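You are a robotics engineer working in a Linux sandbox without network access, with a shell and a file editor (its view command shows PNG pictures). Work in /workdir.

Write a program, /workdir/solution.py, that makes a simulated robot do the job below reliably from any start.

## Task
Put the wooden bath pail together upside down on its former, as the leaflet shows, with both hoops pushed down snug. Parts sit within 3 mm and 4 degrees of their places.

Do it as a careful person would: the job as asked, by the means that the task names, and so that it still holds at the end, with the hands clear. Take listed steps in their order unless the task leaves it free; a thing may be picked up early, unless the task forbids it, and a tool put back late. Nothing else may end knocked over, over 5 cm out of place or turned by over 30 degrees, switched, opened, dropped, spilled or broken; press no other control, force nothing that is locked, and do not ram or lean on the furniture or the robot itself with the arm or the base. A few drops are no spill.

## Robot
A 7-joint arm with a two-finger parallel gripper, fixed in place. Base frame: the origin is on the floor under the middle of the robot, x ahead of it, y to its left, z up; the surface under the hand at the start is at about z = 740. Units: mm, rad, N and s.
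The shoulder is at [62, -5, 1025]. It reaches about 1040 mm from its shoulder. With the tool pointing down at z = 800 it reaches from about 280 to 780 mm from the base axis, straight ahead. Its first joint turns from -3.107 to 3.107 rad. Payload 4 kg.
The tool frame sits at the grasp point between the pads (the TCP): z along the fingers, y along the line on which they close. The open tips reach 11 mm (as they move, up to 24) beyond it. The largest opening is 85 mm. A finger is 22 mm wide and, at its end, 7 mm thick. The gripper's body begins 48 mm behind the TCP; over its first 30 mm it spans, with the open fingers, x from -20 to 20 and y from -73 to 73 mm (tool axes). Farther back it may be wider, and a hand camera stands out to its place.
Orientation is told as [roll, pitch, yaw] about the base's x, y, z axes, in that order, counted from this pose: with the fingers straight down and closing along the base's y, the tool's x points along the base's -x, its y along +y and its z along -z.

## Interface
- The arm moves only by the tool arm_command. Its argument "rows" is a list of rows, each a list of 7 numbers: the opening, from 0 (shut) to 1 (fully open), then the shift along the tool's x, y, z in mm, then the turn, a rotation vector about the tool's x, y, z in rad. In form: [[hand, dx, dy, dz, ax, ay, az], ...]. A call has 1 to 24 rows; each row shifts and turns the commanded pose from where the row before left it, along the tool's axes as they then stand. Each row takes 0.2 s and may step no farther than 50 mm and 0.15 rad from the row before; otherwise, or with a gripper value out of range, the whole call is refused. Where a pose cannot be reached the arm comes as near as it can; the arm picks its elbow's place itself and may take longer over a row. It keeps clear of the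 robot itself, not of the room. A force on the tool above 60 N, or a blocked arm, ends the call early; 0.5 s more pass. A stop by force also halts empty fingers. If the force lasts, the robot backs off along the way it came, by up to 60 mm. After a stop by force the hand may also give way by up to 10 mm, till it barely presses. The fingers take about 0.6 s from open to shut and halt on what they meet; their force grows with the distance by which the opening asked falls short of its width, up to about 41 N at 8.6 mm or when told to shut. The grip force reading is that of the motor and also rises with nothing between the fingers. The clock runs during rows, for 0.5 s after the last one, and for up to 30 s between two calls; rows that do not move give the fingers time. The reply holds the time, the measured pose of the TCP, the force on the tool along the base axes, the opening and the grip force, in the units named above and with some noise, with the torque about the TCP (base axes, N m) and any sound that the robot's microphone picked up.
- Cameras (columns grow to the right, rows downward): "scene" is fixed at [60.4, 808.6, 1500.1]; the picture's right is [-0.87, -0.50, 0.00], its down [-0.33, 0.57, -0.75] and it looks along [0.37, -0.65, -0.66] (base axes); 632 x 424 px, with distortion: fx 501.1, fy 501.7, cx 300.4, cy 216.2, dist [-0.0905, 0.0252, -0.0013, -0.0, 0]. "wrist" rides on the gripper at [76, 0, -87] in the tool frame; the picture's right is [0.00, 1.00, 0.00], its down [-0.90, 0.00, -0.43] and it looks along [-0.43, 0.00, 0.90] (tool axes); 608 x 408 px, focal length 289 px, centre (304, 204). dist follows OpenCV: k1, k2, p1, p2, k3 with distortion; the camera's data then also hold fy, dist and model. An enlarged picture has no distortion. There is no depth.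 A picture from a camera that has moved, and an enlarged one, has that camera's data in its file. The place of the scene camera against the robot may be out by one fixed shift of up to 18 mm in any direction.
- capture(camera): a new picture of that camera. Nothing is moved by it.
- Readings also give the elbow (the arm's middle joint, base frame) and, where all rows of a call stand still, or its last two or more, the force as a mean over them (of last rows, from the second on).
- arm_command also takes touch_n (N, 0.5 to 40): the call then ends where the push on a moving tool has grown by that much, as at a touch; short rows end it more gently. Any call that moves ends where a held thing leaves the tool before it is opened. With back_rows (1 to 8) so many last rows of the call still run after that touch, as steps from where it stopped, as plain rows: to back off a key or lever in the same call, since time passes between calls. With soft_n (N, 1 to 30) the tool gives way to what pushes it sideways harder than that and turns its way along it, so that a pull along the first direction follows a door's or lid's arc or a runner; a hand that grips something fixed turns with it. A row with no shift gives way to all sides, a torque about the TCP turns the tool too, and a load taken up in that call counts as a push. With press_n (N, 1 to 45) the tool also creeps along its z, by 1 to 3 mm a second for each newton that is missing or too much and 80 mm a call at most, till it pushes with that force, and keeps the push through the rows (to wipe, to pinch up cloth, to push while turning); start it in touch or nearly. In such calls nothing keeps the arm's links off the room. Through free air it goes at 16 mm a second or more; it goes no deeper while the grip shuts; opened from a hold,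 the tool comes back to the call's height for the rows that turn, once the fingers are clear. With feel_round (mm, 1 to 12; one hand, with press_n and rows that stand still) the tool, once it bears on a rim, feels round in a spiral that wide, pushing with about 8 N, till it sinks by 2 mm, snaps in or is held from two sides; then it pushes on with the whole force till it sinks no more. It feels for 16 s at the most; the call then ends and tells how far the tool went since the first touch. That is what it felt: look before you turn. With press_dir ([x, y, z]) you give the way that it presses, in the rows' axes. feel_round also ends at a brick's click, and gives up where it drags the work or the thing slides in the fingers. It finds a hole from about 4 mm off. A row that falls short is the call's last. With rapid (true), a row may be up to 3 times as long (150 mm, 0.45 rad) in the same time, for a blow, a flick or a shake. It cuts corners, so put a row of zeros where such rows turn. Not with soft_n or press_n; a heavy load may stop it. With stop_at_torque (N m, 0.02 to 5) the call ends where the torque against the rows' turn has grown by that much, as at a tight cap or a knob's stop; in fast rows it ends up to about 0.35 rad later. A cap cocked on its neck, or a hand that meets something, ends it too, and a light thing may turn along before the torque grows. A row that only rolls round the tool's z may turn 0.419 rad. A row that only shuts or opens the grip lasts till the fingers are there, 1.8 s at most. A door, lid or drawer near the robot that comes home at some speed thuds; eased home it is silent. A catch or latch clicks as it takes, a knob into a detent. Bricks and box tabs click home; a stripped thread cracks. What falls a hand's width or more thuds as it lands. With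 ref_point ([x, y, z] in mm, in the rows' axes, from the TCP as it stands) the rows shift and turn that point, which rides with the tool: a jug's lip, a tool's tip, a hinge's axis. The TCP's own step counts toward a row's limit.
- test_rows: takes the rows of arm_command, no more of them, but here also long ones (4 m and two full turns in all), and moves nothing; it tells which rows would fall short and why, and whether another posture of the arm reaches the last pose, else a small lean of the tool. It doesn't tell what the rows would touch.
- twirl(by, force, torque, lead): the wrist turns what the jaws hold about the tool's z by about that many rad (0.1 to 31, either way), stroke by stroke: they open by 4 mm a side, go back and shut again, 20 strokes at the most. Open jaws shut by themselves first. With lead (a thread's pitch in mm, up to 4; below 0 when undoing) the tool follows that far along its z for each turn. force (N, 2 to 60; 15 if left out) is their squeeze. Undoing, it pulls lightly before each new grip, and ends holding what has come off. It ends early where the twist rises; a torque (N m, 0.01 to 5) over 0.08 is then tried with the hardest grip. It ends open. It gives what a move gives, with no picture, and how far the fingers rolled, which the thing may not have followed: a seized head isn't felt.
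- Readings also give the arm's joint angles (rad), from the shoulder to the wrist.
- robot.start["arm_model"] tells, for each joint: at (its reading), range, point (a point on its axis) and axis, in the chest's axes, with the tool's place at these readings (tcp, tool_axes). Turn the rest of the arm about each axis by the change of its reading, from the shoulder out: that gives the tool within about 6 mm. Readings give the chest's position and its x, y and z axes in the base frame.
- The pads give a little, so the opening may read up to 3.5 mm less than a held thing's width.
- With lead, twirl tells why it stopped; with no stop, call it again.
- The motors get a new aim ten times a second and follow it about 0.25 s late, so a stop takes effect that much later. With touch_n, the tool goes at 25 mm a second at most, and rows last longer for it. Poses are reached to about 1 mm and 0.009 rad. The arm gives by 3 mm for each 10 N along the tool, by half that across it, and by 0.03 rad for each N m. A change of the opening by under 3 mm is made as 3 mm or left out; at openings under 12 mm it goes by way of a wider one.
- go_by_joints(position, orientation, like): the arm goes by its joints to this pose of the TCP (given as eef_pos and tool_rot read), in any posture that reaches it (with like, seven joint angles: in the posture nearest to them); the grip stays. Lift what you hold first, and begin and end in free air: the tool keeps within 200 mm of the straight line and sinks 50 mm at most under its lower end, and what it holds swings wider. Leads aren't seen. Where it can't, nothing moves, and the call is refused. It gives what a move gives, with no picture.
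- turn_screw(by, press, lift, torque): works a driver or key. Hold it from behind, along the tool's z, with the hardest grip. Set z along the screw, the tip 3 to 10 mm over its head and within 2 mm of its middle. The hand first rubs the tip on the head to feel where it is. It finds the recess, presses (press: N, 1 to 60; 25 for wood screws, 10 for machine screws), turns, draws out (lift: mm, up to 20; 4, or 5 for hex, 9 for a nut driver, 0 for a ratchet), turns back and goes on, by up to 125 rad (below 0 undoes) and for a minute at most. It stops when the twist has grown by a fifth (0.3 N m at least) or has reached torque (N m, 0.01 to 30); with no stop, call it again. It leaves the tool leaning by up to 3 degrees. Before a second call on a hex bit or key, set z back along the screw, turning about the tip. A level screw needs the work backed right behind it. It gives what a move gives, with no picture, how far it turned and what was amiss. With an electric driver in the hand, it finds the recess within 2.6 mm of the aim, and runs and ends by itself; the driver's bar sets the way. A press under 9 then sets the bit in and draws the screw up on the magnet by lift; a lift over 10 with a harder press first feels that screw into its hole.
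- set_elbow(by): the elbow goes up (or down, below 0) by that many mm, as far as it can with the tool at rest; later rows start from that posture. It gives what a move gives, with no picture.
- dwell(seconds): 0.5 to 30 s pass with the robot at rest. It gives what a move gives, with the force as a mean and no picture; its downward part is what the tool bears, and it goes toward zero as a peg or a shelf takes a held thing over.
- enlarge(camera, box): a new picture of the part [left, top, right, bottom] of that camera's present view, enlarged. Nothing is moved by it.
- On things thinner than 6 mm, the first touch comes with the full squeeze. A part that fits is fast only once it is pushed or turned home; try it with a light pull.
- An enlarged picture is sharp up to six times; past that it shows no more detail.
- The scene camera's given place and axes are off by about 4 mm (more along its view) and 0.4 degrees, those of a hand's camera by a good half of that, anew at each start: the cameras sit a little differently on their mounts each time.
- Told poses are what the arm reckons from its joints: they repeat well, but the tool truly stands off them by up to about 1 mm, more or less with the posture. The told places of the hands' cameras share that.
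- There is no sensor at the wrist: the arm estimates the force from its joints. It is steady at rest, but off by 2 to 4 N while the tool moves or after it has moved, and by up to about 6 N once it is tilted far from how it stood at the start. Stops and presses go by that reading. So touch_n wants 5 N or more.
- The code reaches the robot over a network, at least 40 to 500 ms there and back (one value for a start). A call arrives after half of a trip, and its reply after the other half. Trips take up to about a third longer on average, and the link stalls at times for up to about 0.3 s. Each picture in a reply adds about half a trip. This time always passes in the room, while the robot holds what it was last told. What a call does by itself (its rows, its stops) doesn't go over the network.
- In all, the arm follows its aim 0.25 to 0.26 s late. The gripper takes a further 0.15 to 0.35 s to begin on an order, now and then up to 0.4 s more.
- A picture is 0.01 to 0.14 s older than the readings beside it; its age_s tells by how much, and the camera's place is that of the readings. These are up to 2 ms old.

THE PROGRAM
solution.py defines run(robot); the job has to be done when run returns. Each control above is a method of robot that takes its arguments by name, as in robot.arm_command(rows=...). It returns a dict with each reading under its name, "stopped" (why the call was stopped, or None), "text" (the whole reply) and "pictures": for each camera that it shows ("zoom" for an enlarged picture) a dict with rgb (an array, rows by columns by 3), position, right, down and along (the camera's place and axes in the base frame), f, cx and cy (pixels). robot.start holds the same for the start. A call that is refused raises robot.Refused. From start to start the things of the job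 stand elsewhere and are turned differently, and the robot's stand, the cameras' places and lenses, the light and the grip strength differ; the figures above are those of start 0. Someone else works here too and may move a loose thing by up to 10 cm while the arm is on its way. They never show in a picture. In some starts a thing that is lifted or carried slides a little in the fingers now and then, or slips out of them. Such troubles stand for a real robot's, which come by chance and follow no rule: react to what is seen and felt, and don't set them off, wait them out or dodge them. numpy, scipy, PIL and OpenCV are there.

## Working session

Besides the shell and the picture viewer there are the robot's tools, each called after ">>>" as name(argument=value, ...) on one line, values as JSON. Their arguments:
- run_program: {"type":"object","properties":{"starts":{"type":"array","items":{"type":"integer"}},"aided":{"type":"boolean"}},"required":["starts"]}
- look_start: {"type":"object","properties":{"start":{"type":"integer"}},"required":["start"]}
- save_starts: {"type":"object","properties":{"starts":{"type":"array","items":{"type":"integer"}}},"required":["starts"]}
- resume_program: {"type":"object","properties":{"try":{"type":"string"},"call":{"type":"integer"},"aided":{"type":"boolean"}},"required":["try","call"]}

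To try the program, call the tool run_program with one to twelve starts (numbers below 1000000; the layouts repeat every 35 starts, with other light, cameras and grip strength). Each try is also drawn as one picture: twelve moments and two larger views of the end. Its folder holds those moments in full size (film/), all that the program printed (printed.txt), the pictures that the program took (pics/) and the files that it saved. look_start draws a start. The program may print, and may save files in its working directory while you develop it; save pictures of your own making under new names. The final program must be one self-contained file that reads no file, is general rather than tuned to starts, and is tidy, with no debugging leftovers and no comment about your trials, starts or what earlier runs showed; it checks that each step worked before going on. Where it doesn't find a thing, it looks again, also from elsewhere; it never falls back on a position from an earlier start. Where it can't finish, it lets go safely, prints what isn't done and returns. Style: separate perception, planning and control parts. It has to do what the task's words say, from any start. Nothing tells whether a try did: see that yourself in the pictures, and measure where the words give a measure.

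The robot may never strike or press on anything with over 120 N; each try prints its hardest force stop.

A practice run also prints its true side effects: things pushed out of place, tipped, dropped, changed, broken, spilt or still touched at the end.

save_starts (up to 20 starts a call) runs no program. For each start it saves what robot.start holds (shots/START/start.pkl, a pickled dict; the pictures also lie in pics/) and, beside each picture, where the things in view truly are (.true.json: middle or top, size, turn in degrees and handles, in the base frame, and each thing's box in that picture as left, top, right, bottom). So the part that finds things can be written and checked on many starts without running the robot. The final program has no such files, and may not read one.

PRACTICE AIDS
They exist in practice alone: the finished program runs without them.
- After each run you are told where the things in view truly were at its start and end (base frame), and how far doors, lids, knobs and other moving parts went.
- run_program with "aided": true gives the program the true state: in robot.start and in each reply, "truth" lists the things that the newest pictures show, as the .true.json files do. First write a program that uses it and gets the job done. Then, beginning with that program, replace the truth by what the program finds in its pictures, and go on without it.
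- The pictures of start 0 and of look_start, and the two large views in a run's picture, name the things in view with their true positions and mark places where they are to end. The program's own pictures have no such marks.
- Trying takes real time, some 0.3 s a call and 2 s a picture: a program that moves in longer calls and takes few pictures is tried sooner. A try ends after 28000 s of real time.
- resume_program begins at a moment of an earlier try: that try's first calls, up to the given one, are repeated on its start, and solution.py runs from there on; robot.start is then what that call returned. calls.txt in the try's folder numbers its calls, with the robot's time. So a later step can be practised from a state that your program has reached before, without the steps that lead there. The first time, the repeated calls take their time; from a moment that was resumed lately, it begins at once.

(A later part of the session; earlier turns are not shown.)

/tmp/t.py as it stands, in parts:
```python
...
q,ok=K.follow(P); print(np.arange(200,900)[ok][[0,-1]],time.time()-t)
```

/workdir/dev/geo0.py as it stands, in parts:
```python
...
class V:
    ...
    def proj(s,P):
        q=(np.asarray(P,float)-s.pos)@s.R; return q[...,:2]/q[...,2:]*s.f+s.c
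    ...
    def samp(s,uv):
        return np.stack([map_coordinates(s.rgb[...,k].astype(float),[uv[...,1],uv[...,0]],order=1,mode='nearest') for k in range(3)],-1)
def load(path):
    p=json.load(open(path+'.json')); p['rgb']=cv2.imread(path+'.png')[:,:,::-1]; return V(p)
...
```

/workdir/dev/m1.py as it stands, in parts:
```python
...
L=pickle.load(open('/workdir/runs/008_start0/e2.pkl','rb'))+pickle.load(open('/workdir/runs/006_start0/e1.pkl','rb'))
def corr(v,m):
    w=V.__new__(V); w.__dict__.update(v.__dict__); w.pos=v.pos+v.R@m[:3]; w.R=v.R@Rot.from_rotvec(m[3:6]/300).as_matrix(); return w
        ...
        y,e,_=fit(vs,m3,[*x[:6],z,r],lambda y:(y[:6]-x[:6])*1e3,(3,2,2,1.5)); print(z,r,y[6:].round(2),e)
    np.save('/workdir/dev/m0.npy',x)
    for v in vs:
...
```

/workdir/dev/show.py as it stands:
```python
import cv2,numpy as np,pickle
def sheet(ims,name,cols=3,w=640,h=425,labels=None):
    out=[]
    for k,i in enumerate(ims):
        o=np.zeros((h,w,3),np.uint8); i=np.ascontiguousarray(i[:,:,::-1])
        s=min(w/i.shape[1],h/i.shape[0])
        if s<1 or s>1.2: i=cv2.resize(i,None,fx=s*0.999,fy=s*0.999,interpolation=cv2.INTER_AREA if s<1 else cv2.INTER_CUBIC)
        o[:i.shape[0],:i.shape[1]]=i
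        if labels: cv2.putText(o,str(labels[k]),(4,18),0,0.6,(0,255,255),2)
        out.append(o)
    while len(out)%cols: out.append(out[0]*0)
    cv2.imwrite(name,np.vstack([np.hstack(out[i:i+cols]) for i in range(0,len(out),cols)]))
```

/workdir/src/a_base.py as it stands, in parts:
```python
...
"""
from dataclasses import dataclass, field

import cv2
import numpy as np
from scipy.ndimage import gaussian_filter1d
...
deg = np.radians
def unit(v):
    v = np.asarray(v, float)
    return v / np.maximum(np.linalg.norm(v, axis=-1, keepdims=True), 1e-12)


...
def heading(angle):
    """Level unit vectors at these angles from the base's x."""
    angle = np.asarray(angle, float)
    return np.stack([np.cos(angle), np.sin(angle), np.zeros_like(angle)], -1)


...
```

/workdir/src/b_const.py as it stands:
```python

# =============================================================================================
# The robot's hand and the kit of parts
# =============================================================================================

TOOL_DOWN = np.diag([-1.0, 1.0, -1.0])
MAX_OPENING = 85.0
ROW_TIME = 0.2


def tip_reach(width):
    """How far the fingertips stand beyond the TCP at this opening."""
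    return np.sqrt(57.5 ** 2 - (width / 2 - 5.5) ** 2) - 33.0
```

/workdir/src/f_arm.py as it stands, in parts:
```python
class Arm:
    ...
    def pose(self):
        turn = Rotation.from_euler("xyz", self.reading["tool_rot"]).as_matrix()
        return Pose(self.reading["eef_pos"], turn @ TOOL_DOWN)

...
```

View /workdir/v/a.png

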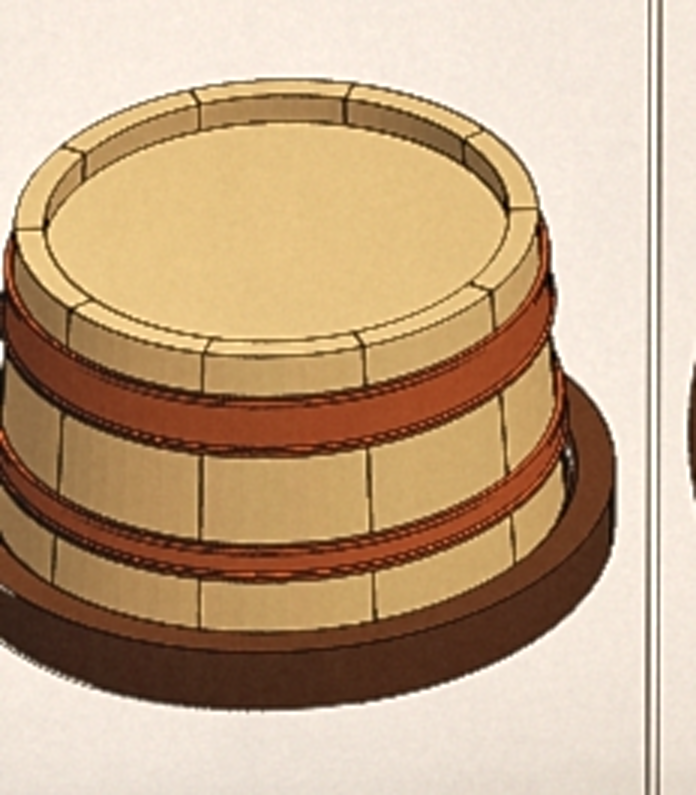

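```bash
cd /workdir && cat > dev/lf.py <<'E'
import sys; sys.path.insert(0,'/workdir/dev')
from geo0 import *
im2=cv2.imread('runs/004_start0/pics/005_zoom.png')
c=im2[int(im2.shape[0]*.25):int(im2.shape[0]*.9),int(im2.shape[1]*.62):]
im=cv2.resize(c[::-1,::-1],None,fx=3,fy=3,interpolation=cv2.INTER_CUBIC)
g=gaussian_filter(im.astype(float).mean(2),2.0); ridge=gaussian_filter(g,3)-g
def pr(x,r,z,a):
    e=x[0]; u=r*np.cos(a); v=-(z-800)*np.cos(e)+r*np.sin(a)*np.sin(e)
    w=1+x[7]*u/1e3+x[8]*v/1e3
    return np.c_[(x[1]*u+x[2]*v+x[3])/w,(x[4]*u+x[5]*v+x[6])/w]
A=lambda a,b:np.radians(np.linspace(a,b,40))
C=[(81.15,858,A(-180,180)),(72.15,858,A(-180,180)),(73,848,A(-160,-20)),(92.6,763,A(20,120)),(105,763,A(0,120)),(105,740,A(15,120))]
x=np.array([0.575,3.25,0,278,-0.13,3.2,375,0,0.3])
pts=[(81.15,858,90,270,356),(81.15,858,-90,285,79),(81.15,858,0,539,208),(81.15,858,180,15,229),(105,763,90,265,652),(105,740,90,263,710),(105,763,0,614,455),(92.6,763,90,267,632)]
x=least_squares(lambda x:np.concatenate([(pr(x,r,z,np.radians([a]))[0]-[u,v])*([0.1,1] if abs(a)==90 else [1,0.2]) for r,z,a,u,v in pts]),x).x
for w in (5,3,3):
    obs=[]
    for k,(r,z,a) in enumerate(C[:5]):
        p=pr(x,r,z,a); t=pr(x,r,z,a+1e-3)-p; t/=np.linalg.norm(t,axis=1,keepdims=True); n=np.c_[t[:,1],-t[:,0]]
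        d=np.arange(-w,w+.01,.25); q=p[:,None]+n[:,None]*d[None,:,None]
        s=map_coordinates(ridge,[q[...,1],q[...,0]],order=1); obs.append((p+n*d[s.argmax(1)][:,None],n))
    s=least_squares(lambda x:np.concatenate([((pr(x,*c)-o)*n).sum(1) for c,(o,n) in zip(C,obs)]),x,loss='cauchy'); x=s.x
print(x.round(3),np.median(abs(s.fun)))
red=im[...,2]/(im[...,1]+8.); 
zs=np.arange(770,856,0.5)
for z in zs:
    r=89.9-0.0875*(z-758); p=pr(x,r,z,A(70,110)); print(z,round(map_coordinates(g,[p[:,1],p[:,0]],order=1).mean()),end=' | ')
o=im.copy()
for c in C:
    for p in pr(x,*c): cv2.circle(o,(int(p[0]),int(p[1])),1,(255,0,0),-1)
cv2.imwrite('v/a.png',o)
E
python3 dev/lf.py; python3 - <<'E'
import pickle,json,numpy as np
for s in range(35):
    d=pickle.load(open(f'/workdir/shots/{s}/start.pkl','rb'))
    T={}
    for c in('scene','wrist'):
        for t in json.load(open(f'/workdir/shots/{s}/pics/000_{c}.true.json'))['things']: T[(t['name'],tuple(t['centre']))]=t
    f=lambda n:[[int(v) for v in t['centre']]+[int(t['yaw'])] for t in T.values() if n in t['name']]
    print(s,np.round(d['eef_pos']).astype(int),np.round(d['chest position']).astype(int),'F',f('former'),'D',f('bottom'),'R',f('rack'),'th',f('thin')[0][:3],'br',f('broad')[0][:3])
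E
```

```text
[ 5.56000e-01  3.22100e+00  8.70000e-02  2.80620e+02 -9.50000e-02
  3.23900e+00  3.77246e+02  6.30000e-02  9.20000e-02] 0.5278325096176747
770.0 148 | 770.5 148 | 771.0 148 | 771.5 148 | 772.0 148 | 772.5 148 | 773.0 148 | 773.5 148 | 774.0 148 | 774.5 149 | 775.0 149 | 775.5 149 | 776.0 151 | 776.5 153 | 777.0 154 | 777.5 150 | 778.0 137 | 778.5 114 | 779.0 88 | 779.5 66 | 780.0 54 | 780.5 51 | 781.0 54 | 781.5 60 | 782.0 63 | 782.5 64 | 783.0 67 | 783.5 74 | 784.0 81 | 784.5 86 | 785.0 88 | 785.5 88 | 786.0 88 | 786.5 88 | 787.0 85 | 787.5 78 | 788.0 69 | 788.5 61 | 789.0 59 | 789.5 62 | 790.0 63 | 790.5 60 | 791.0 52 | 791.5 50 | 792.0 59 | 792.5 80 | 793.0 109 | 793.5 135 | 794.0 150 | 794.5 155 | 795.0 154 | 795.5 152 | 796.0 150 | 796.5 150 | 797.0 149 | 797.5 149 | 798.0 149 | 798.5 149 | 799.0 149 | 799.5 149 | 800.0 149 | 800.5 149 | 801.0 149 | 801.5 149 | 802.0 149 | 802.5 149 | 803.0 150 | 803.5 149 | 804.0 149 | 804.5 149 | 805.0 149 | 805.5 148 | 806.0 148 | 806.5 148 | 807.0 148 | 807.5 148 | 808.0 148 | 808.5 148 | 809.0 148 | 809.5 148 | 810.0 148 | 810.5 148 | 811.0 148 | 811.5 148 | 812.0 148 | 812.5 148 | 813.0 148 | 813.5 149 | 814.0 149 | 814.5 149 | 815.0 149 | 815.5 149 | 816.0 149 | 816.5 149 | 817.0 149 | 817.5 148 | 818.0 148 | 818.5 148 | 819.0 148 | 819.5 149 | 820.0 151 | 820.5 154 | 821.0 154 | 821.5 148 | 822.0 130 | 822.5 104 | 823.0 78 | 823.5 61 | 824.0 52 | 824.5 50 | 825.0 52 | 825.5 54 | 826.0 56 | 826.5 61 | 827.0 68 | 827.5 77 | 828.0 84 | 828.5 86 | 829.0 86 | 829.5 86 | 830.0 85 | 830.5 85 | 831.0 84 | 831.5 84 | 832.0 85 | 832.5 85 | 833.0 85 | 833.5 85 | 834.0 85 | 834.5 85 | 835.0 85 | 835.5 85 | 836.0 85 | 836.5 85 | 837.0 85 | 837.5 86 | 838.0 86 | 838.5 85 | 839.0 81 | 839.5 73 | 840.0 65 | 840.5 61 | 841.0 63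 | 841.5 66 | 842.0 63 | 842.5 55 | 843.0 49 | 843.5 51 | 844.0 67 | 844.5 92 | 845.0 120 | 845.5 141 | 846.0 151 | 846.5 153 | 847.0 151 | 847.5 150 | 848.0 149 | 848.5 148 | 849.0 148 | 849.5 148 | 850.0 148 | 850.5 148 | 851.0 148 | 851.5 148 | 852.0 148 | 852.5 148 | 853.0 148 | 853.5 148 | 854.0 147 | 854.5 148 | 855.0 149 | 855.5 151 | 0 [ 473  268 1056] [   0    0 1025] F [[470, 60, 789, -96]] D [[429, -194, 791, -91]] R [[521, 380, 758, -83]] th [591, 348, 752] br [609, -287, 756]
1 [ 267  385 1021] [   0    0 1025] F [[509, 164, 789, -91]] D [[462, -75, 791, -98]] R [[505, 460, 758, -90]] th [571, 420, 752] br [657, -215, 756]
2 [ 441  111 1015] [   0    0 1025] F [[469, 17, 789, -96]] D [[481, -232, 791, -87]] R [[556, 327, 758, -86]] th [624, 291, 752] br [667, -328, 756]
3 [ 456  -62 1104] [   0    0 1025] F [[552, 113, 789, 82]] D [[472, -145, 791, -89]] R [] th [621, 370, 752] br [657, -160, 756]
4 [ 458   40 1024] [   0    0 1025] F [[614, 114, 789, -97]] D [[531, -140, 791, -90]] R [] th [670, 378, 752] br [718, -207, 756]
5 [ 436 -146 1101] [   0    0 1025] F [[566, -4, 789, -91]] D [[485, -218, 791, -91]] R [] th [621, 270, 752] br [662, -364, 756]
6 [ 259  395 1074] [   0    0 1025] F [[623, 7, 789, -89]] D [[566, -212, 791, -90]] R [] th [717, 261, 752] br [730, -336, 756]
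7 [ 444  252 1069] [   0    0 1025] F [[542, 71, 789, -89]] D [[493, -171, 791, -96]] R [[562, 369, 758, -88]] th [629, 331, 752] br [624, -314, 756]
8 [ 435  150 1086] [   0    0 1025] F [[535, 98, 789, -2]] D [[470, -120, 791, -90]] R [[561, 421, 758, -87]] th [629, 385, 752] br [650, -257, 756]
9 [ 425 -176 1122] [   0    0 1025] F [[460, -41, 789, 101]] D [[434, -299, 791, -88]] R [] th [606, 259, 752] br [584, -316, 756]
10 [ 460    3 1069] [   0    0 1025] F [[606, -49, 789, -93]] D [[536, -319, 791, -89]] R [[602, 283, 758, -92]] th [682, 342, 752] br [725, -391, 756]
11 [ 202  317 1122] [   0    0 1025] F [[626, 11, 789, -84]] D [[545, -257, 791, -82]] R [] th [663, 263, 752] br [722, -250, 756]
12 [ 435   57 1064] [   0    0 1025] F [[598, 112, 789, -93]] D [[516, -129, 791, -87]] R [] th [704, 414, 752] br [721, -227, 756]
13 [ 433 -152 1059] [   0    0 1025] F [[582, -40, 789, -91]] D [[467, -311, 791, -91]] R [] th [638, 227, 752] br [621, -360, 756]
14 [ 496 -100 1019] [   0    0 1025] F [[517, 111, 789, -97]] D [[452, -141, 791, -97]] R [] th [601, 424, 752] br [648, -251, 756]
15 [ 378  208 1115] [   0    0 1025] F [[668, 59, 789, -84]] D [[576, -177, 791, -93]] R [] th [726, 356, 752] br [790, -311, 755]
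16 [ 439  -11 1048] [   0    0 1025] F [[670, 15, 789, -84]] D [[568, -220, 791, -95]] R [] th [732, 354, 752] br [750, -357, 756]
17 [ 321  329 1077] [   0    0 1025] F [[570, -3, 789, -88]] D [[468, -249, 791, -95]] R [[555, 310, 758, -90]] th [621, 270, 752] br [657, -323, 756]
18 [ 429  165 1029] [   0    0 1025] F [[524, 19, 789, 172]] D [[526, -215, 791, -91]] R [[605, 310, 758, -90]] th [678, 306, 752] br [718, -230, 756]
19 [ 366  287 1095] [   0    0 1025] F [[669, 52, 789, -92]] D [[578, -190, 791, -84]] R [[653, 370, 758, -86]] th [787, 404, 752] br [722, -202, 756]
20 [ 296  363 1100] [   0    0 1025] F [[613, 62, 789, -81]] D [[544, -229, 791, -84]] R [] th [694, 320, 752] br [696, -249, 756]
21 [ 421  185 1080] [   0    0 1025] F [[624, -40, 789, -94]] D [[508, -278, 791, -90]] R [[617, 267, 758, -87]] th [686, 230, 752] br [704, -305, 756]
22 [ 317  332 1089] [   0    0 1025] F [[519, 65, 789, 11]] D [[474, -209, 791, -81]] R [[557, 375, 758, -88]] th [625, 337, 752] br [651, -301, 756]
23 [ 348  323 1051] [   0    0 1025] F [[555, 61, 789, -92]] D [[486, -236, 791, -92]] R [[557, 377, 758, -85]] th [663, 341, 752] br [646, -256, 756]
24 [ 438  141 1046] [   0    0 1025] F [[531, 101, 789, -83]] D [[446, -143, 791, -90]] R [[555, 411, 758, -88]] th [644, 381, 752] br [645, -244, 756]
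25 [ 358  239 1024] [   0    0 1025] F [[573, 57, 789, -90]] D [[512, -176, 791, -106]] R [[572, 367, 758, -88]] th [674, 316, 752] br [655, -225, 756]
26 [ 422  184 1120] [   0    0 1025] F [[618, 117, 789, -91]] D [[510, -125, 791, -89]] R [] th [664, 364, 752] br [697, -140, 756]
27 [ 434 -226 1051] [   0    0 1025] F [[671, -39, 789, -87]] D [[568, -288, 791, -88]] R [] th [765, 330, 752] br [756, -386, 756]
28 [ 179  331 1118] [   0    0 1025] F [[581, 2, 789, -94]] D [[519, -249, 791, -89]] R [] th [719, 338, 752] br [699, -363, 756]
29 [ 325  290 1086] [   0    0 1025] F [[570, 165, 789, -90]] D [[457, -103, 791, -94]] R [[542, 474, 758, -89]] th [676, 439, 752] br [681, -131, 756]
30 [ 399 -198 1124] [   0    0 1025] F [[670, -53, 789, -92]] D [[616, -322, 791, -88]] R [] th [714, 228, 752] br [745, -341, 756]
31 [ 411  173 1105] [   0    0 1025] F [[618, -46, 789, -87]] D [[570, -282, 791, -89]] R [[655, 260, 758, -90]] th [771, 211, 752] br [589, -411, 756]
32 [ 432  168 1030] [   0    0 1025] F [[550, -46, 789, -91]] D [[492, -272, 791, -95]] R [[553, 258, 758, -90]] th [619, 218, 752] br [663, -382, 756]
33 [ 329  322 1075] [   0    0 1025] F [[480, 3, 789, -95]] D [[408, -234, 791, -91]] R [[523, 323, 758, -88]] th [590, 285, 752] br [628, -306, 756]
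34 [ 463   70 1068] [   0    0 1025] F [[487, 107, 789, -96]] D [[403, -136, 791, -89]] R [] th [613, 382, 752] br [568, -254, 756]
```

```bash
cd /workdir && cat > dev/rl.py <<'E'
import sys; sys.path.insert(0,'/workdir/dev')
from m1 import *
L+=pickle.load(open('/workdir/runs/009_start0/e3.pkl','rb'))
for i,l in enumerate(L): print(i,l['name'],np.round(l['pic']['position']),np.round(l['pic']['along'],2),l['pic']['f'])
S=[i for i,l in enumerate(L) if 'rack' in l['name'] or l['name'].startswith('st')]
sheet([L[i]['pic']['rgb'] for i in S][:12],'/workdir/v/a.png',3,608,408,S)
E
python3 dev/rl.py
```

```text
0 cal [ 469.   88. 1106.] [ 0.   -0.25 -0.97] 289.4
1 calz [ 469.   88. 1106.] [ 0.   -0.25 -0.97] 584.5
2 cal [ 497.   60. 1106.] [-0.24  0.   -0.97] 289.4
3 calz [ 497.   60. 1106.] [-0.24  0.   -0.97] 584.5
4 cal [ 470.   33. 1106.] [ 0.    0.25 -0.97] 289.4
5 calz [ 470.   33. 1106.] [ 0.    0.25 -0.97] 584.5
6 cal [ 336.  -14. 1061.] [ 0.57  0.31 -0.76] 289.4
7 calz [ 336.  -14. 1061.] [ 0.57  0.31 -0.76] 584.5
8 cal [ 414.  202. 1061.] [ 0.24 -0.61 -0.76] 289.4
9 calz [ 414.  202. 1061.] [ 0.24 -0.61 -0.76] 584.5
10 cal [ 505.  -88. 1061.] [-0.15  0.64 -0.76] 289.4
11 calz [ 505.  -88. 1061.] [-0.15  0.64 -0.76] 584.5
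12 cal [ 587.   60. 1081.] [-0.54  0.   -0.84] 289.4
13 calz [ 587.   60. 1081.] [-0.54  0.   -0.84] 584.5
14 cal [ 510.   24. 1102.] [-0.25  0.22 -0.94] 289.4
15 calz [ 510.   24. 1102.] [-0.25  0.22 -0.94] 584.5
16 stz [ 414.  420. 1049.] [ 0.25 -0.   -0.97] 584.5
17 stz [ 466.  420. 1048.] [-0.26  0.   -0.97] 584.5
18 stz [ 440.  279. 1006.] [ 0.    0.66 -0.75] 584.5
19 stz [286. 372. 991.] [ 0.69  0.21 -0.69] 584.5
20 stz [ 413.  489. 1038.] [ 0.16 -0.4  -0.9 ] 584.5
21 g1 [  60.  809. 1500.] [ 0.37 -0.65 -0.66] 1496.9
22 w1 [ 369.  487. 1088.] [-0.22 -0.37 -0.9 ] 289.4
23 g0.5 [  60.  809. 1500.] [ 0.37 -0.65 -0.66] 1496.9
24 w0.5 [ 369.  486. 1087.] [-0.22 -0.37 -0.9 ] 289.4
25 g0.12 [  60.  809. 1500.] [ 0.37 -0.65 -0.66] 1496.9
26 w0.12 [ 369.  486. 1087.] [-0.22 -0.37 -0.9 ] 289.4
27 g0 [  60.  809. 1500.] [ 0.37 -0.65 -0.66] 1496.9
28 w0 [ 368.  486. 1087.] [-0.22 -0.37 -0.9 ] 289.4
29 leaf [ 620.   60. 1130.] [ 0.73  0.04 -0.68] 289.4
30 leafz [ 620.   60. 1130.] [ 0.73  0.04 -0.68] 1173.1
31 leafz [ 620.   60. 1130.] [ 0.73  0.04 -0.68] 1173.1
32 ftop [ 470.   59. 1100.] [ 0.13  0.   -0.99] 289.4
33 ftopz [ 470.   59. 1100.] [ 0.13  0.   -0.99] 584.5
34 fside [ 290.   60. 1000.] [ 0.77 -0.   -0.64] 289.4
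35 fsidez [ 290.   60. 1000.] [ 0.77 -0.   -0.64] 584.5
36 rack [ 419.  360. 1081.] [ 0.14  0.   -0.99] 289.4
37 rackz [ 419.  360. 1081.] [ 0.14  0.   -0.99] 584.5
38 rack2 [ 399.  616. 1012.] [ 0.08 -0.68 -0.73] 289.4
39 rack2z [ 399.  616. 1012.] [ 0.08 -0.68 -0.73] 584.5
40 thin [ 538.  373. 1048.] [ 0.24 -0.06 -0.97] 289.4
41 thinz [ 538.  373. 1048.] [ 0.24 -0.06 -0.97] 676.8
42 disc [ 427. -193. 1060.] [ 0.12 -0.11 -0.99] 289.4
43 discz [ 427. -193. 1060.] [ 0.12 -0.11 -0.99] 676.8
44 broad [ 570. -260. 1049.] [ 0.19 -0.16 -0.97] 289.4
45 broadz [ 570. -260. 1049.] [ 0.19 -0.16 -0.97] 676.8
46 g1 [ 383.  238. 1088.] [ 0.37 -0.21 -0.9 ] 289.4
47 g0.6 [ 383.  237. 1087.] [ 0.38 -0.21 -0.9 ] 289.4
48 g0.3 [ 384.  239. 1087.] [ 0.37 -0.22 -0.9 ] 289.4
49 g0 [ 383.  238. 1087.] [ 0.38 -0.22 -0.9 ] 289.4
50 g1 [  60.  809. 1500.] [ 0.37 -0.65 -0.66] 1476.9
51 g0.5 [  60.  809. 1500.] [ 0.37 -0.65 -0.66] 1476.9
52 g0.12 [  60.  809. 1500.] [ 0.37 -0.65 -0.66] 1476.9
53 gx [  60.  809. 1500.] [ 0.37 -0.65 -0.66] 1099.4
54 thin [560. 111. 899.] [ 0.17  0.83 -0.54] 289.4
55 thinz [560. 111. 899.] [ 0.17  0.83 -0.54] 1466.3
56 broad [589. -51. 910.] [ 0.11 -0.82 -0.56] 289.4
57 broadz [589. -51. 910.] [ 0.11 -0.82 -0.56] 1466.3
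58 ped [499.  61. 930.] [-0.22 -0.81 -0.55] 289.4
59 pedz [499.  61. 930.] [-0.22 -0.81 -0.55] 733.2
60 ped2 [ 201. -329.  900.] [ 0.82  0.49 -0.28] 289.4
61 ped2z [ 201. -329.  900.] [ 0.82  0.49 -0.28] 733.2
```

View /workdir/v/a.png

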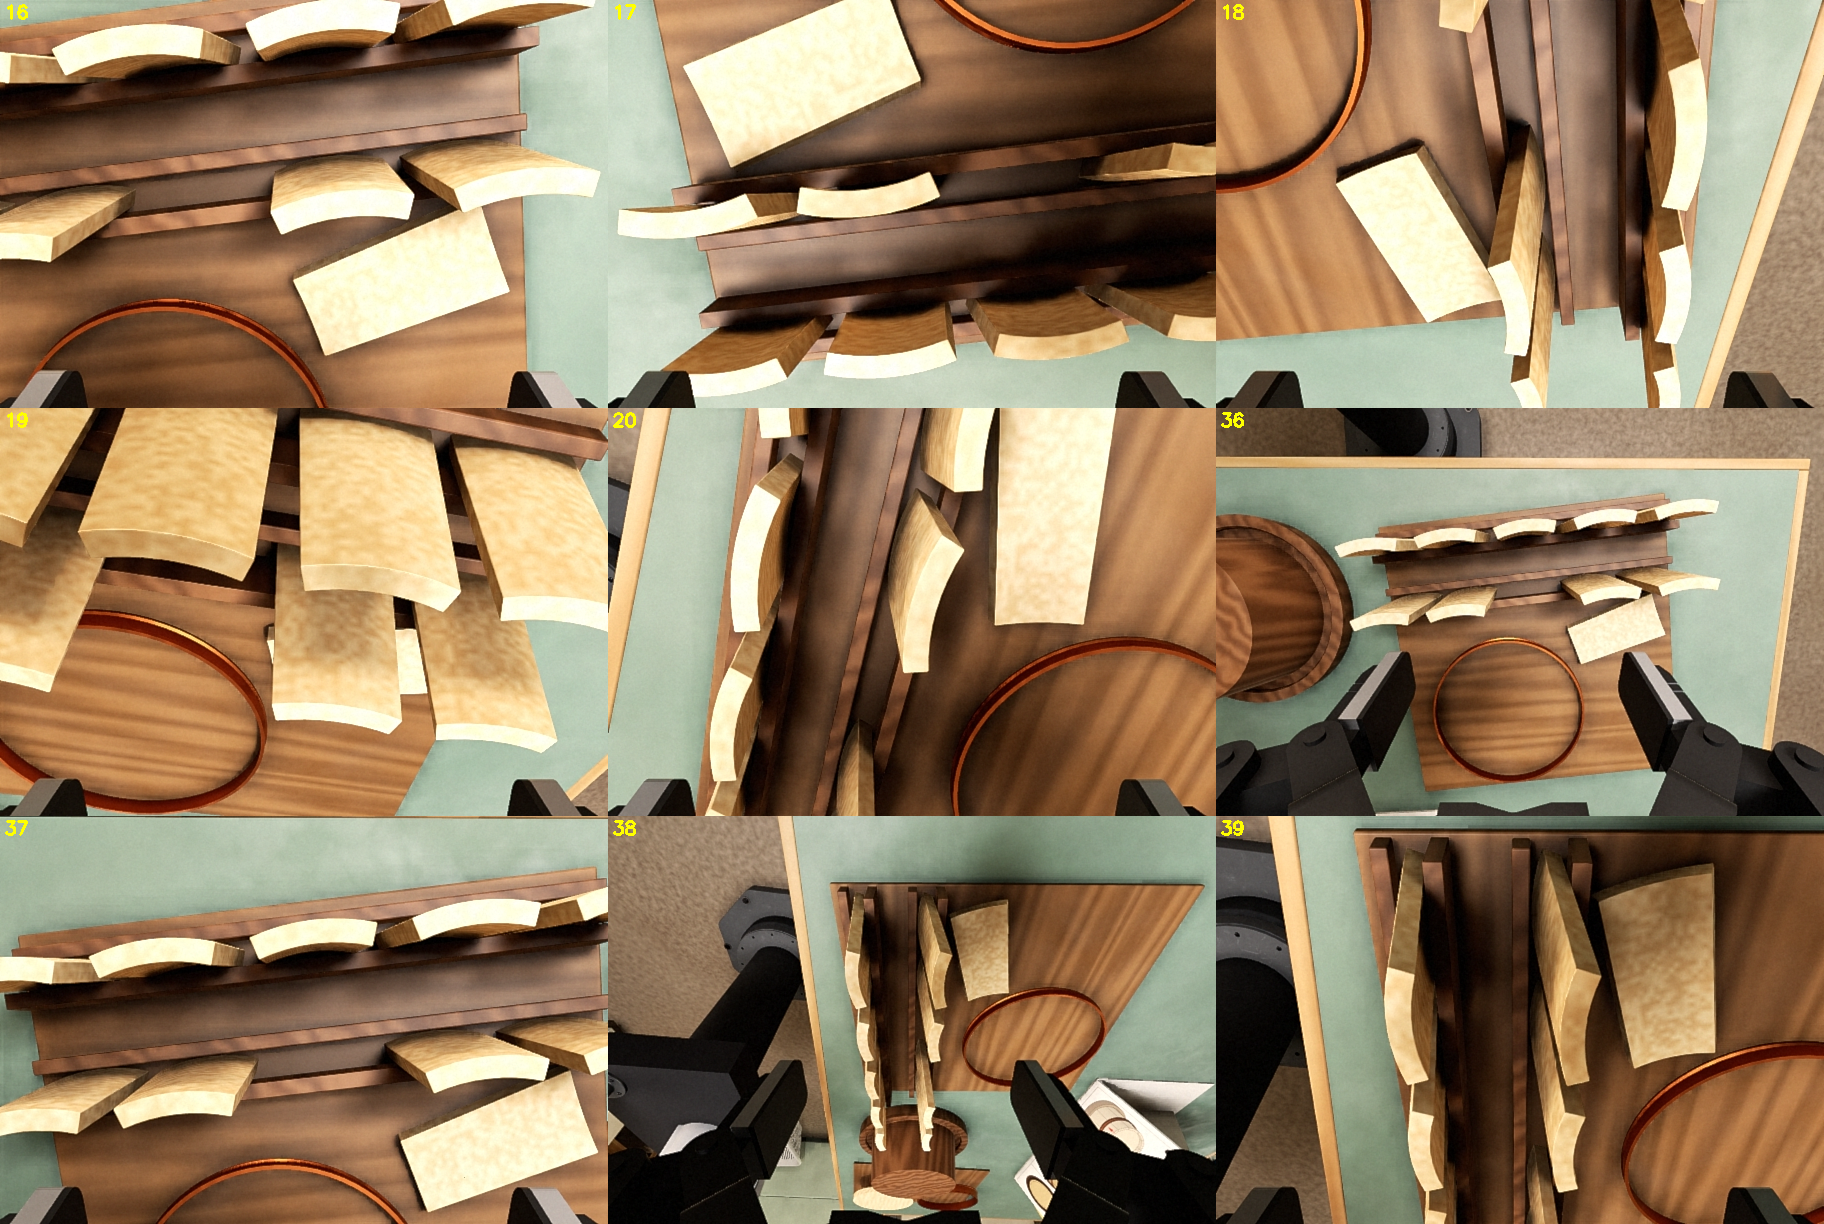

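```bash
cd /workdir && cat > dev/rl.py <<'E'
import sys; sys.path.insert(0,'/workdir/dev')
from m1 import *
m=np.load('/workdir/dev/m0.npy')[:6]
ex=np.array([np.cos(np.radians(-83.25)),np.sin(np.radians(-83.25)),0]); ey=np.cross([0,0,1],ex); c=np.array([521,380,0.])
out=[]
def rect(i,o,a,b,ra,rb,k=10):
    v=corr(V(L[i]['pic']),m); A,B=np.meshgrid(np.arange(*ra,1/k),np.arange(*rb,1/k))
    im=(255*(v.samp(v.proj(o+A[...,None]*a+B[...,None]*b))/255)**0.55).astype(np.uint8)[::-1].copy()
    for t in range(ra[0],ra[1],5):
        cv2.line(im,((t-ra[0])*k,0),((t-ra[0])*k,10),(0,0,255),1)
        if t%10==0: cv2.putText(im,str(t),((t-ra[0])*k-15,24),0,0.45,(0,0,255),1)
    for t in range(rb[0],rb[1],5):
        y=im.shape[0]-(t-rb[0])*k; cv2.line(im,(0,y),(10,y),(0,0,255),1); cv2.putText(im,str(t),(12,y+4),0,0.45,(0,0,255),1)
    return im
Zv=np.array([0,0,1.])
out=[rect(39,c-160*ex,ey,Zv,(-175,-45),(735,785)),rect(37,c+Zv*776,ey,ex,(-175,-45),(0,20)),rect(37,c+Zv*758,ey,ex,(-175,-45),(0,20)),rect(16,c+Zv*776,ey,ex,(-175,-45),(-170,-145))]
cv2.imwrite('v/a.png',np.vstack(out)[:,:,::-1])
E
python3 dev/rl.py
```

```text
(no output)
```

View /workdir/v/a.png

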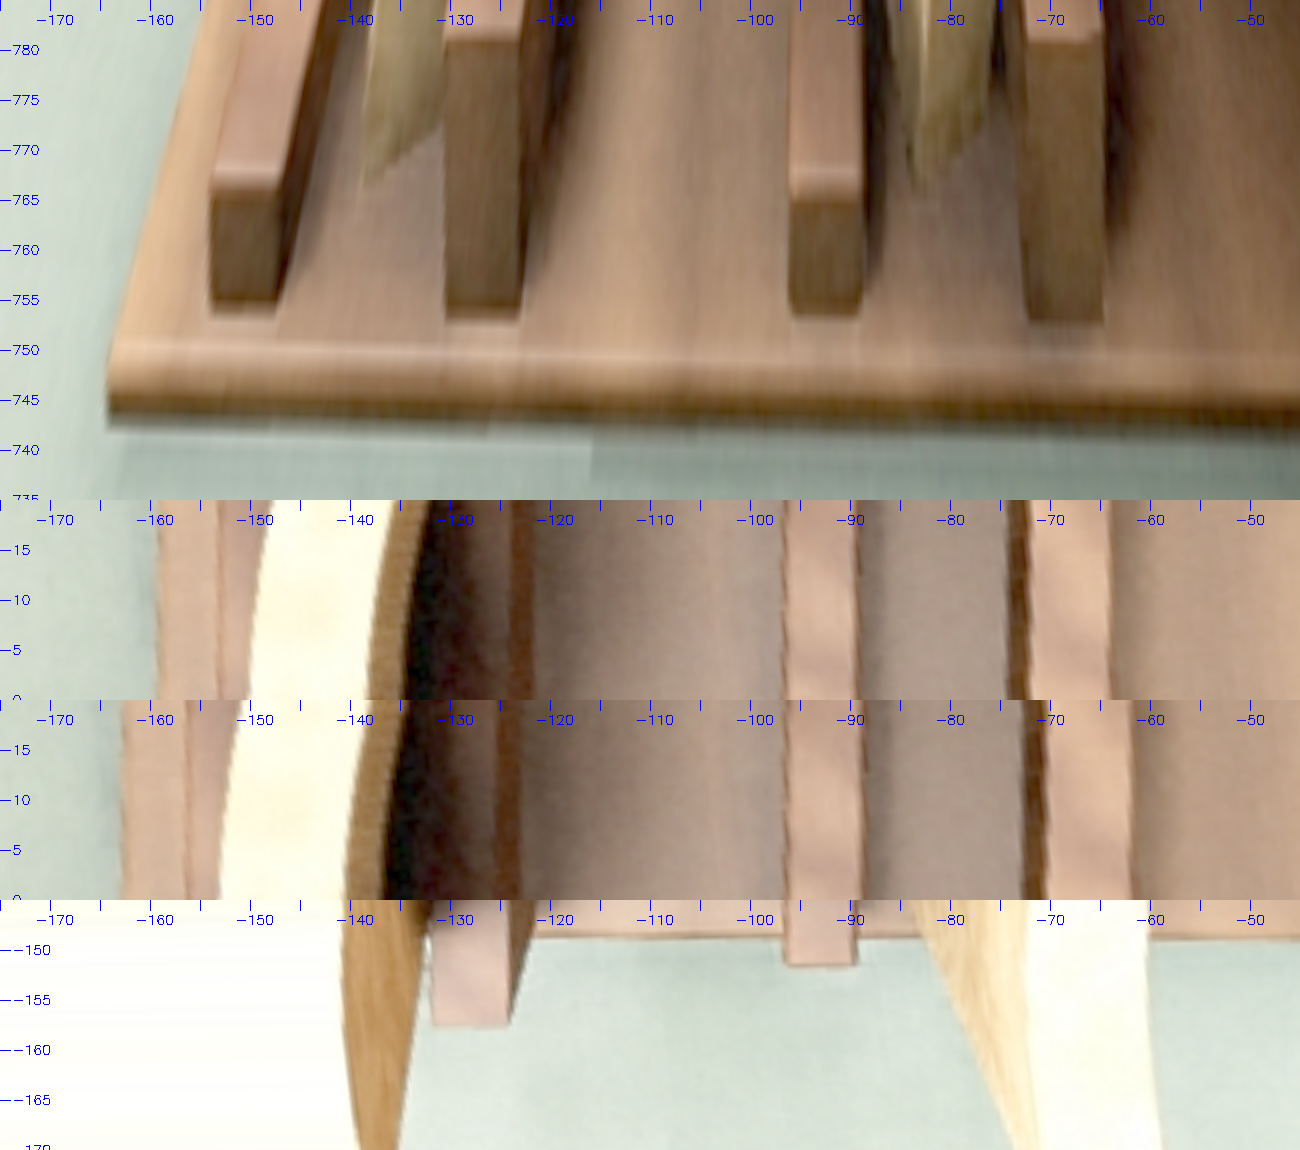

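```bash
cd /workdir && df -h . | tail -1 && mkdir -p old && cp src/*.py old/ && rm src/b_const.py src/d_kin.py src/f_arm.py && python3 - <<'E'
s=open('/workdir/src/a_base.py').read()
s=s.replace('''from dataclasses import dataclass, field
''','''from dataclasses import dataclass
from functools import cached_property, lru_cache
from itertools import combinations, product
''')
s+='''

def signed_distance(*gaps):
    """The distance from a body, given how far outside it a point lies in directions at right angles."""
    gaps = np.stack(gaps)
    return np.sqrt((np.maximum(gaps, 0) ** 2).sum(0)) + np.minimum(gaps.max(0), 0)


class Solid:
    """A body into which place() maps the unit cube; faces lists the (axis, side) that bound it."""

    def sample(self, fixed, step, ends):
        """Cube coordinates about a step apart, with those of the fixed (axis, side) pairs held."""
        ticks = []
        for length in self.lengths:
            count = int(np.ceil(length / step))
            ticks.append(np.linspace(0, 1, count + 1) if ends else (np.arange(count) + 0.5) / count)
        for axis, side in fixed:
            ticks[axis] = [float(side)]
        return np.stack(np.meshgrid(*ticks), -1).reshape(-1, 3)

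    def skin(self, step):
        return np.vstack([self.place(self.sample([face], step, True)) for face in self.faces])

    def edges(self, step):
        """For points on the edges: the place, the tangent and the normals of the two faces."""
        found = []
        for one, other in combinations(self.faces, 2):
            if one[0] != other[0]:
                cube = self.sample([one, other], step, False)
                points = self.place(cube)
                ways = [unit(self.place(cube + 1e-4 * e) - points) for e in np.eye(3)]
                normals = [(2 * side - 1) * unit(np.cross(ways[axis - 2], ways[axis - 1]))
                           for axis, side in (one, other)]
                found.append(np.stack([points, ways[3 - one[0] - other[0]], *normals], 1))
        return np.vstack(found)

    @cached_property
    def bounds(self):
        points = self.skin(max(self.lengths) / 40)
        return points.min(0), points.max(0)

    def crossed(self, starts, ways):
        """Which of these rays go through the body."""
        walls = (np.array(self.bounds)[:, None] - starts) / np.where(np.abs(ways) < 1e-9, 1e-9, ways)
        enter, leave = np.maximum(walls.min(0).max(1), 1.5), walls.max(0).min(1)
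        hit = leave > enter
        if hit.any():
            along = np.linspace(enter[hit], leave[hit], 22)[1:-1, :, None]
            hit[hit] = (self.distance(starts[hit] + along * ways[hit]) < -0.1).any(0)
        return hit


class Box(Solid):
    faces = list(product(range(3), (0, 1)))

    def __init__(self, x, y, z):
        self.low, self.high = np.sort(np.array([x, y, z], float)).T
        self.lengths = self.high - self.low

    def place(self, cube):
        return self.low + cube * self.lengths

    def distance(self, points):
        return signed_distance(*np.moveaxis(np.maximum(self.low - points, points - self.high), -1, 0))


class Round(Solid):
    """A cone, a conical ring or a sector of one; radii are given at its lower and upper end."""

    def __init__(self, z, outer, inner=(0, 0), half_angle=np.pi, axis_x=0.0):
        self.z, self.outer, self.inner = z, outer, inner
        self.half_angle, self.axis = half_angle, axis_x * X
        self.lengths = outer[0] - inner[0], 2 * half_angle * outer[0], z[1] - z[0]
        self.faces = [(0, 1), (2, 0), (2, 1)] + [(0, 0)] * any(inner) + [(1, 0), (1, 1)] * (half_angle < np.pi)

    def radii(self, share):
        return [low + share * (high - low) for low, high in (self.inner, self.outer)]

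    def place(self, cube):
        across, around, up = cube.T
        inner, outer = self.radii(up)
        radius, z = inner + across * (outer - inner), self.z[0] + up * self.lengths[2]
        return self.axis + radius[:, None] * heading((2 * around - 1) * self.half_angle) + z[:, None] * Z

    def distance(self, points):
        x, y, z = np.moveaxis(points - self.axis, -1, 0)
        inner, outer = self.radii(np.clip((z - self.z[0]) / self.lengths[2], 0, 1))
        radius = np.hypot(x, y)
        gaps = [np.maximum(inner - radius, radius - outer) if any(self.inner) else radius - outer,
                np.maximum(self.z[0] - z, z - self.z[1])]
        if self.half_angle < np.pi:
            gaps.append(np.abs(y) * np.cos(self.half_angle) - x * np.sin(self.half_angle))
        return signed_distance(*gaps)


class Shape:
    """The solids that make up a kind of thing. Edges lower than foot are not looked for."""

    def __init__(self, name, solids, step=5.0, foot=-np.inf):
        self.name, self.solids, self.step, self.foot = name, solids, step, foot

    @cached_property
    def edges(self):
        edges = np.vstack([solid.edges(self.step) for solid in self.solids])
        return edges[edges[:, 0, 2] > self.foot]

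    @cached_property
    def skin(self):
        return np.vstack([solid.skin(self.step) for solid in self.solids])

    @cached_property
    def bounds(self):
        corners = np.vstack([solid.bounds for solid in self.solids])
        return corners.min(0), corners.max(0)


@dataclass(eq=False)
class Thing:
    """A shape at a place; support is the share of its edges that the pictures bore out."""
    shape: Shape
    pose: Pose
    support: float = 0.0

    def at(self, pose):
        return Thing(self.shape, pose, self.support)

    def distance(self, points, limit=25.0):
        """Signed distances of the points, cut off at the limit."""
        local = self.pose.local(points)
        result = np.full(local.shape[:-1], limit)
        low, high = self.shape.bounds
        near = ((local > low - limit) & (local < high + limit)).all(-1)
        if near.any():
            result[near] = np.min([solid.distance(local[near]) for solid in self.shape.solids], 0)
        return np.minimum(result, limit)

    def hides(self, points, eye):
        starts = self.pose.local(points)
        ways = unit(self.pose.local(eye) - starts)
        return np.any([solid.crossed(starts, ways) for solid in self.shape.solids], 0)
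'''
i=s.index('"""',3)
open('/workdir/src/a_base.py','w').write(s)
E
cat > src/b_kit.py <<'E'


# =============================================================================================
# The kit of parts and the robot's hand
# =============================================================================================

TABLE_Z = 740.0
BOARD = 6.0                     # thickness of the boards that the parts lie on
SLOPE = np.tan(deg(5))          # of the former, the staves and the hoops
STAVES = 10

# The former's origin is in the middle of it, level with the floor of the groove for the staves.
FORMER_TOP, FORMER_FOOT = 80.0, 18.0
FORMER = Shape("former", [Round((0, FORMER_TOP), (80.35, 73.35)),
                          Round((-FORMER_FOOT, 5), (104.9, 104.9), (92.6, 92.6)),
                          Round((-FORMER_FOOT, 0), (93, 93))], step=7, foot=2)
BOTTOM_RADIUS = 73.2
BOTTOM = Shape("bottom", [Round((0, 10), (BOTTOM_RADIUS, 72.3))], step=6)
PEDESTAL_RADIUS, PEDESTAL_HEIGHT = 42.5, 40.0
PEDESTAL = Shape("pedestal", [Round((-PEDESTAL_HEIGHT, 0), (PEDESTAL_RADIUS, PEDESTAL_RADIUS))])

# A stave's x points out of the pail and its z to the narrow end; the pail's axis is at -STAVE_RADIUS.
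STAVE_RADIUS = 79.3
STAVE_WALL = Round((-50, 50), (89.9, 81.15), (80.9, 72.15), deg(17.8), -STAVE_RADIUS)
STAVE = Shape("stave", [STAVE_WALL], step=4.6)
ALONG_STAVE, OUT_OF_STAVE = unit([-SLOPE, 0, 1]), unit([1, 0, SLOPE])

# A hoop's origin is level with its lower edge. HOOP_SEATS holds that edge's height on the former.
THIN_HOOP = Shape("thin hoop", [Round((0, 12), (91.0, 88.7), (87.35, 86.3))], step=6)
BROAD_HOOP = Shape("broad hoop", [Round((0, 20), (87.0, 84.0), (83.35, 81.6))], step=6)
HOOP_SEATS = {THIN_HOOP: 22.7, BROAD_HOOP: 66.6}

# The rack's origin is in the middle of its board's upper face. Staves lean on the tall rails.
TALL_RAILS, RAIL_WIDTH, RAIL_HEIGHT = (-128.0, -68.0), 8.0, 30.0
RACK = Shape("rack", [Box((-160, 160), (-165, 165), (-BOARD, 0))]
             + [Box((-157.5, 157.5), (y + off - RAIL_WIDTH / 2, y + off + RAIL_WIDTH / 2), (0, height))
                for y in TALL_RAILS for off, height in ((0, RAIL_HEIGHT), (-24.7, 12))], step=14, foot=-1)

TOOL_DOWN = np.diag([-1.0, 1.0, -1.0])
MAX_OPENING = 85.0
PAD_HALF_WIDTH = 11.0


def tip_reach(width):
    """How far the fingertips stand beyond the TCP at this opening."""
    return np.sqrt(57.5 ** 2 - (width / 2 - 5.5) ** 2) - 33.0


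@lru_cache(maxsize=None)
def fingers(opening):
    """Pads, finger bones and linkage in the tool's frame."""
    gap, tip = opening / 2, tip_reach(opening)
    parts = [(PAD_HALF_WIDTH, 0, 7, 37.5, 0), (7.5, 7, 14, 40, 6), (19.5, 0, 20, 50, 37), (19.5, 4, 32, 66, 44)]
    boxes = [Box((-x, x), (side * (gap + inner), side * (gap + outer)), (tip - back, tip - front))
             for side in (-1, 1) for x, inner, outer, back, front in parts]
    span = 64 + 6 * opening / MAX_OPENING
    return Shape("fingers", boxes + [Box((-20, 20), (-span, span), (-95, tip - 86)),
                                     Box((-20, 20), (-42, 42), (-95, -50))])


@lru_cache(maxsize=None)
def hand_points(opening):
    """Points all over the fingers, the gripper, its camera and the wrist, in the tool's frame."""
    body = [Round((-135, -85), (40, 40)), Round((-360, -135), (47, 47)), Box((-53, -30), (-17, 17), (-121, -84)),
            Box((64, 98), (-15, 15), (-135, -84)), Box((35, 80), (-45, 45), (-170, -135))]
    return np.vstack([solid.skin(4 if solid.high[2] > 0 else 12) for solid in fingers(opening).solids]
                     + [solid.skin(18) for solid in body])
E
cp old/d_kin.py src/e_kin.py
python3 - <<'E'
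import sys,time
exec(open('/workdir/src/a_base.py').read()+open('/workdir/src/b_kit.py').read())
for s in (FORMER,BOTTOM,STAVE,THIN_HOOP,RACK): print(s.name,s.edges.shape,s.skin.shape,np.round(s.bounds,1).tolist())
print(hand_points(30).shape); print(STAVE.edges[::20].round(2))
E
```

```text
/dev/vda        252G  1.7G   80G   2% /Traceback (most recent call last):
  File "<stdin>", line 2, in <module>
  File "<string>", line 265, in <module>
  File "<string>", line 175, in __init__
TypeError: can't multiply sequence by non-int of type 'numpy.bool'
```

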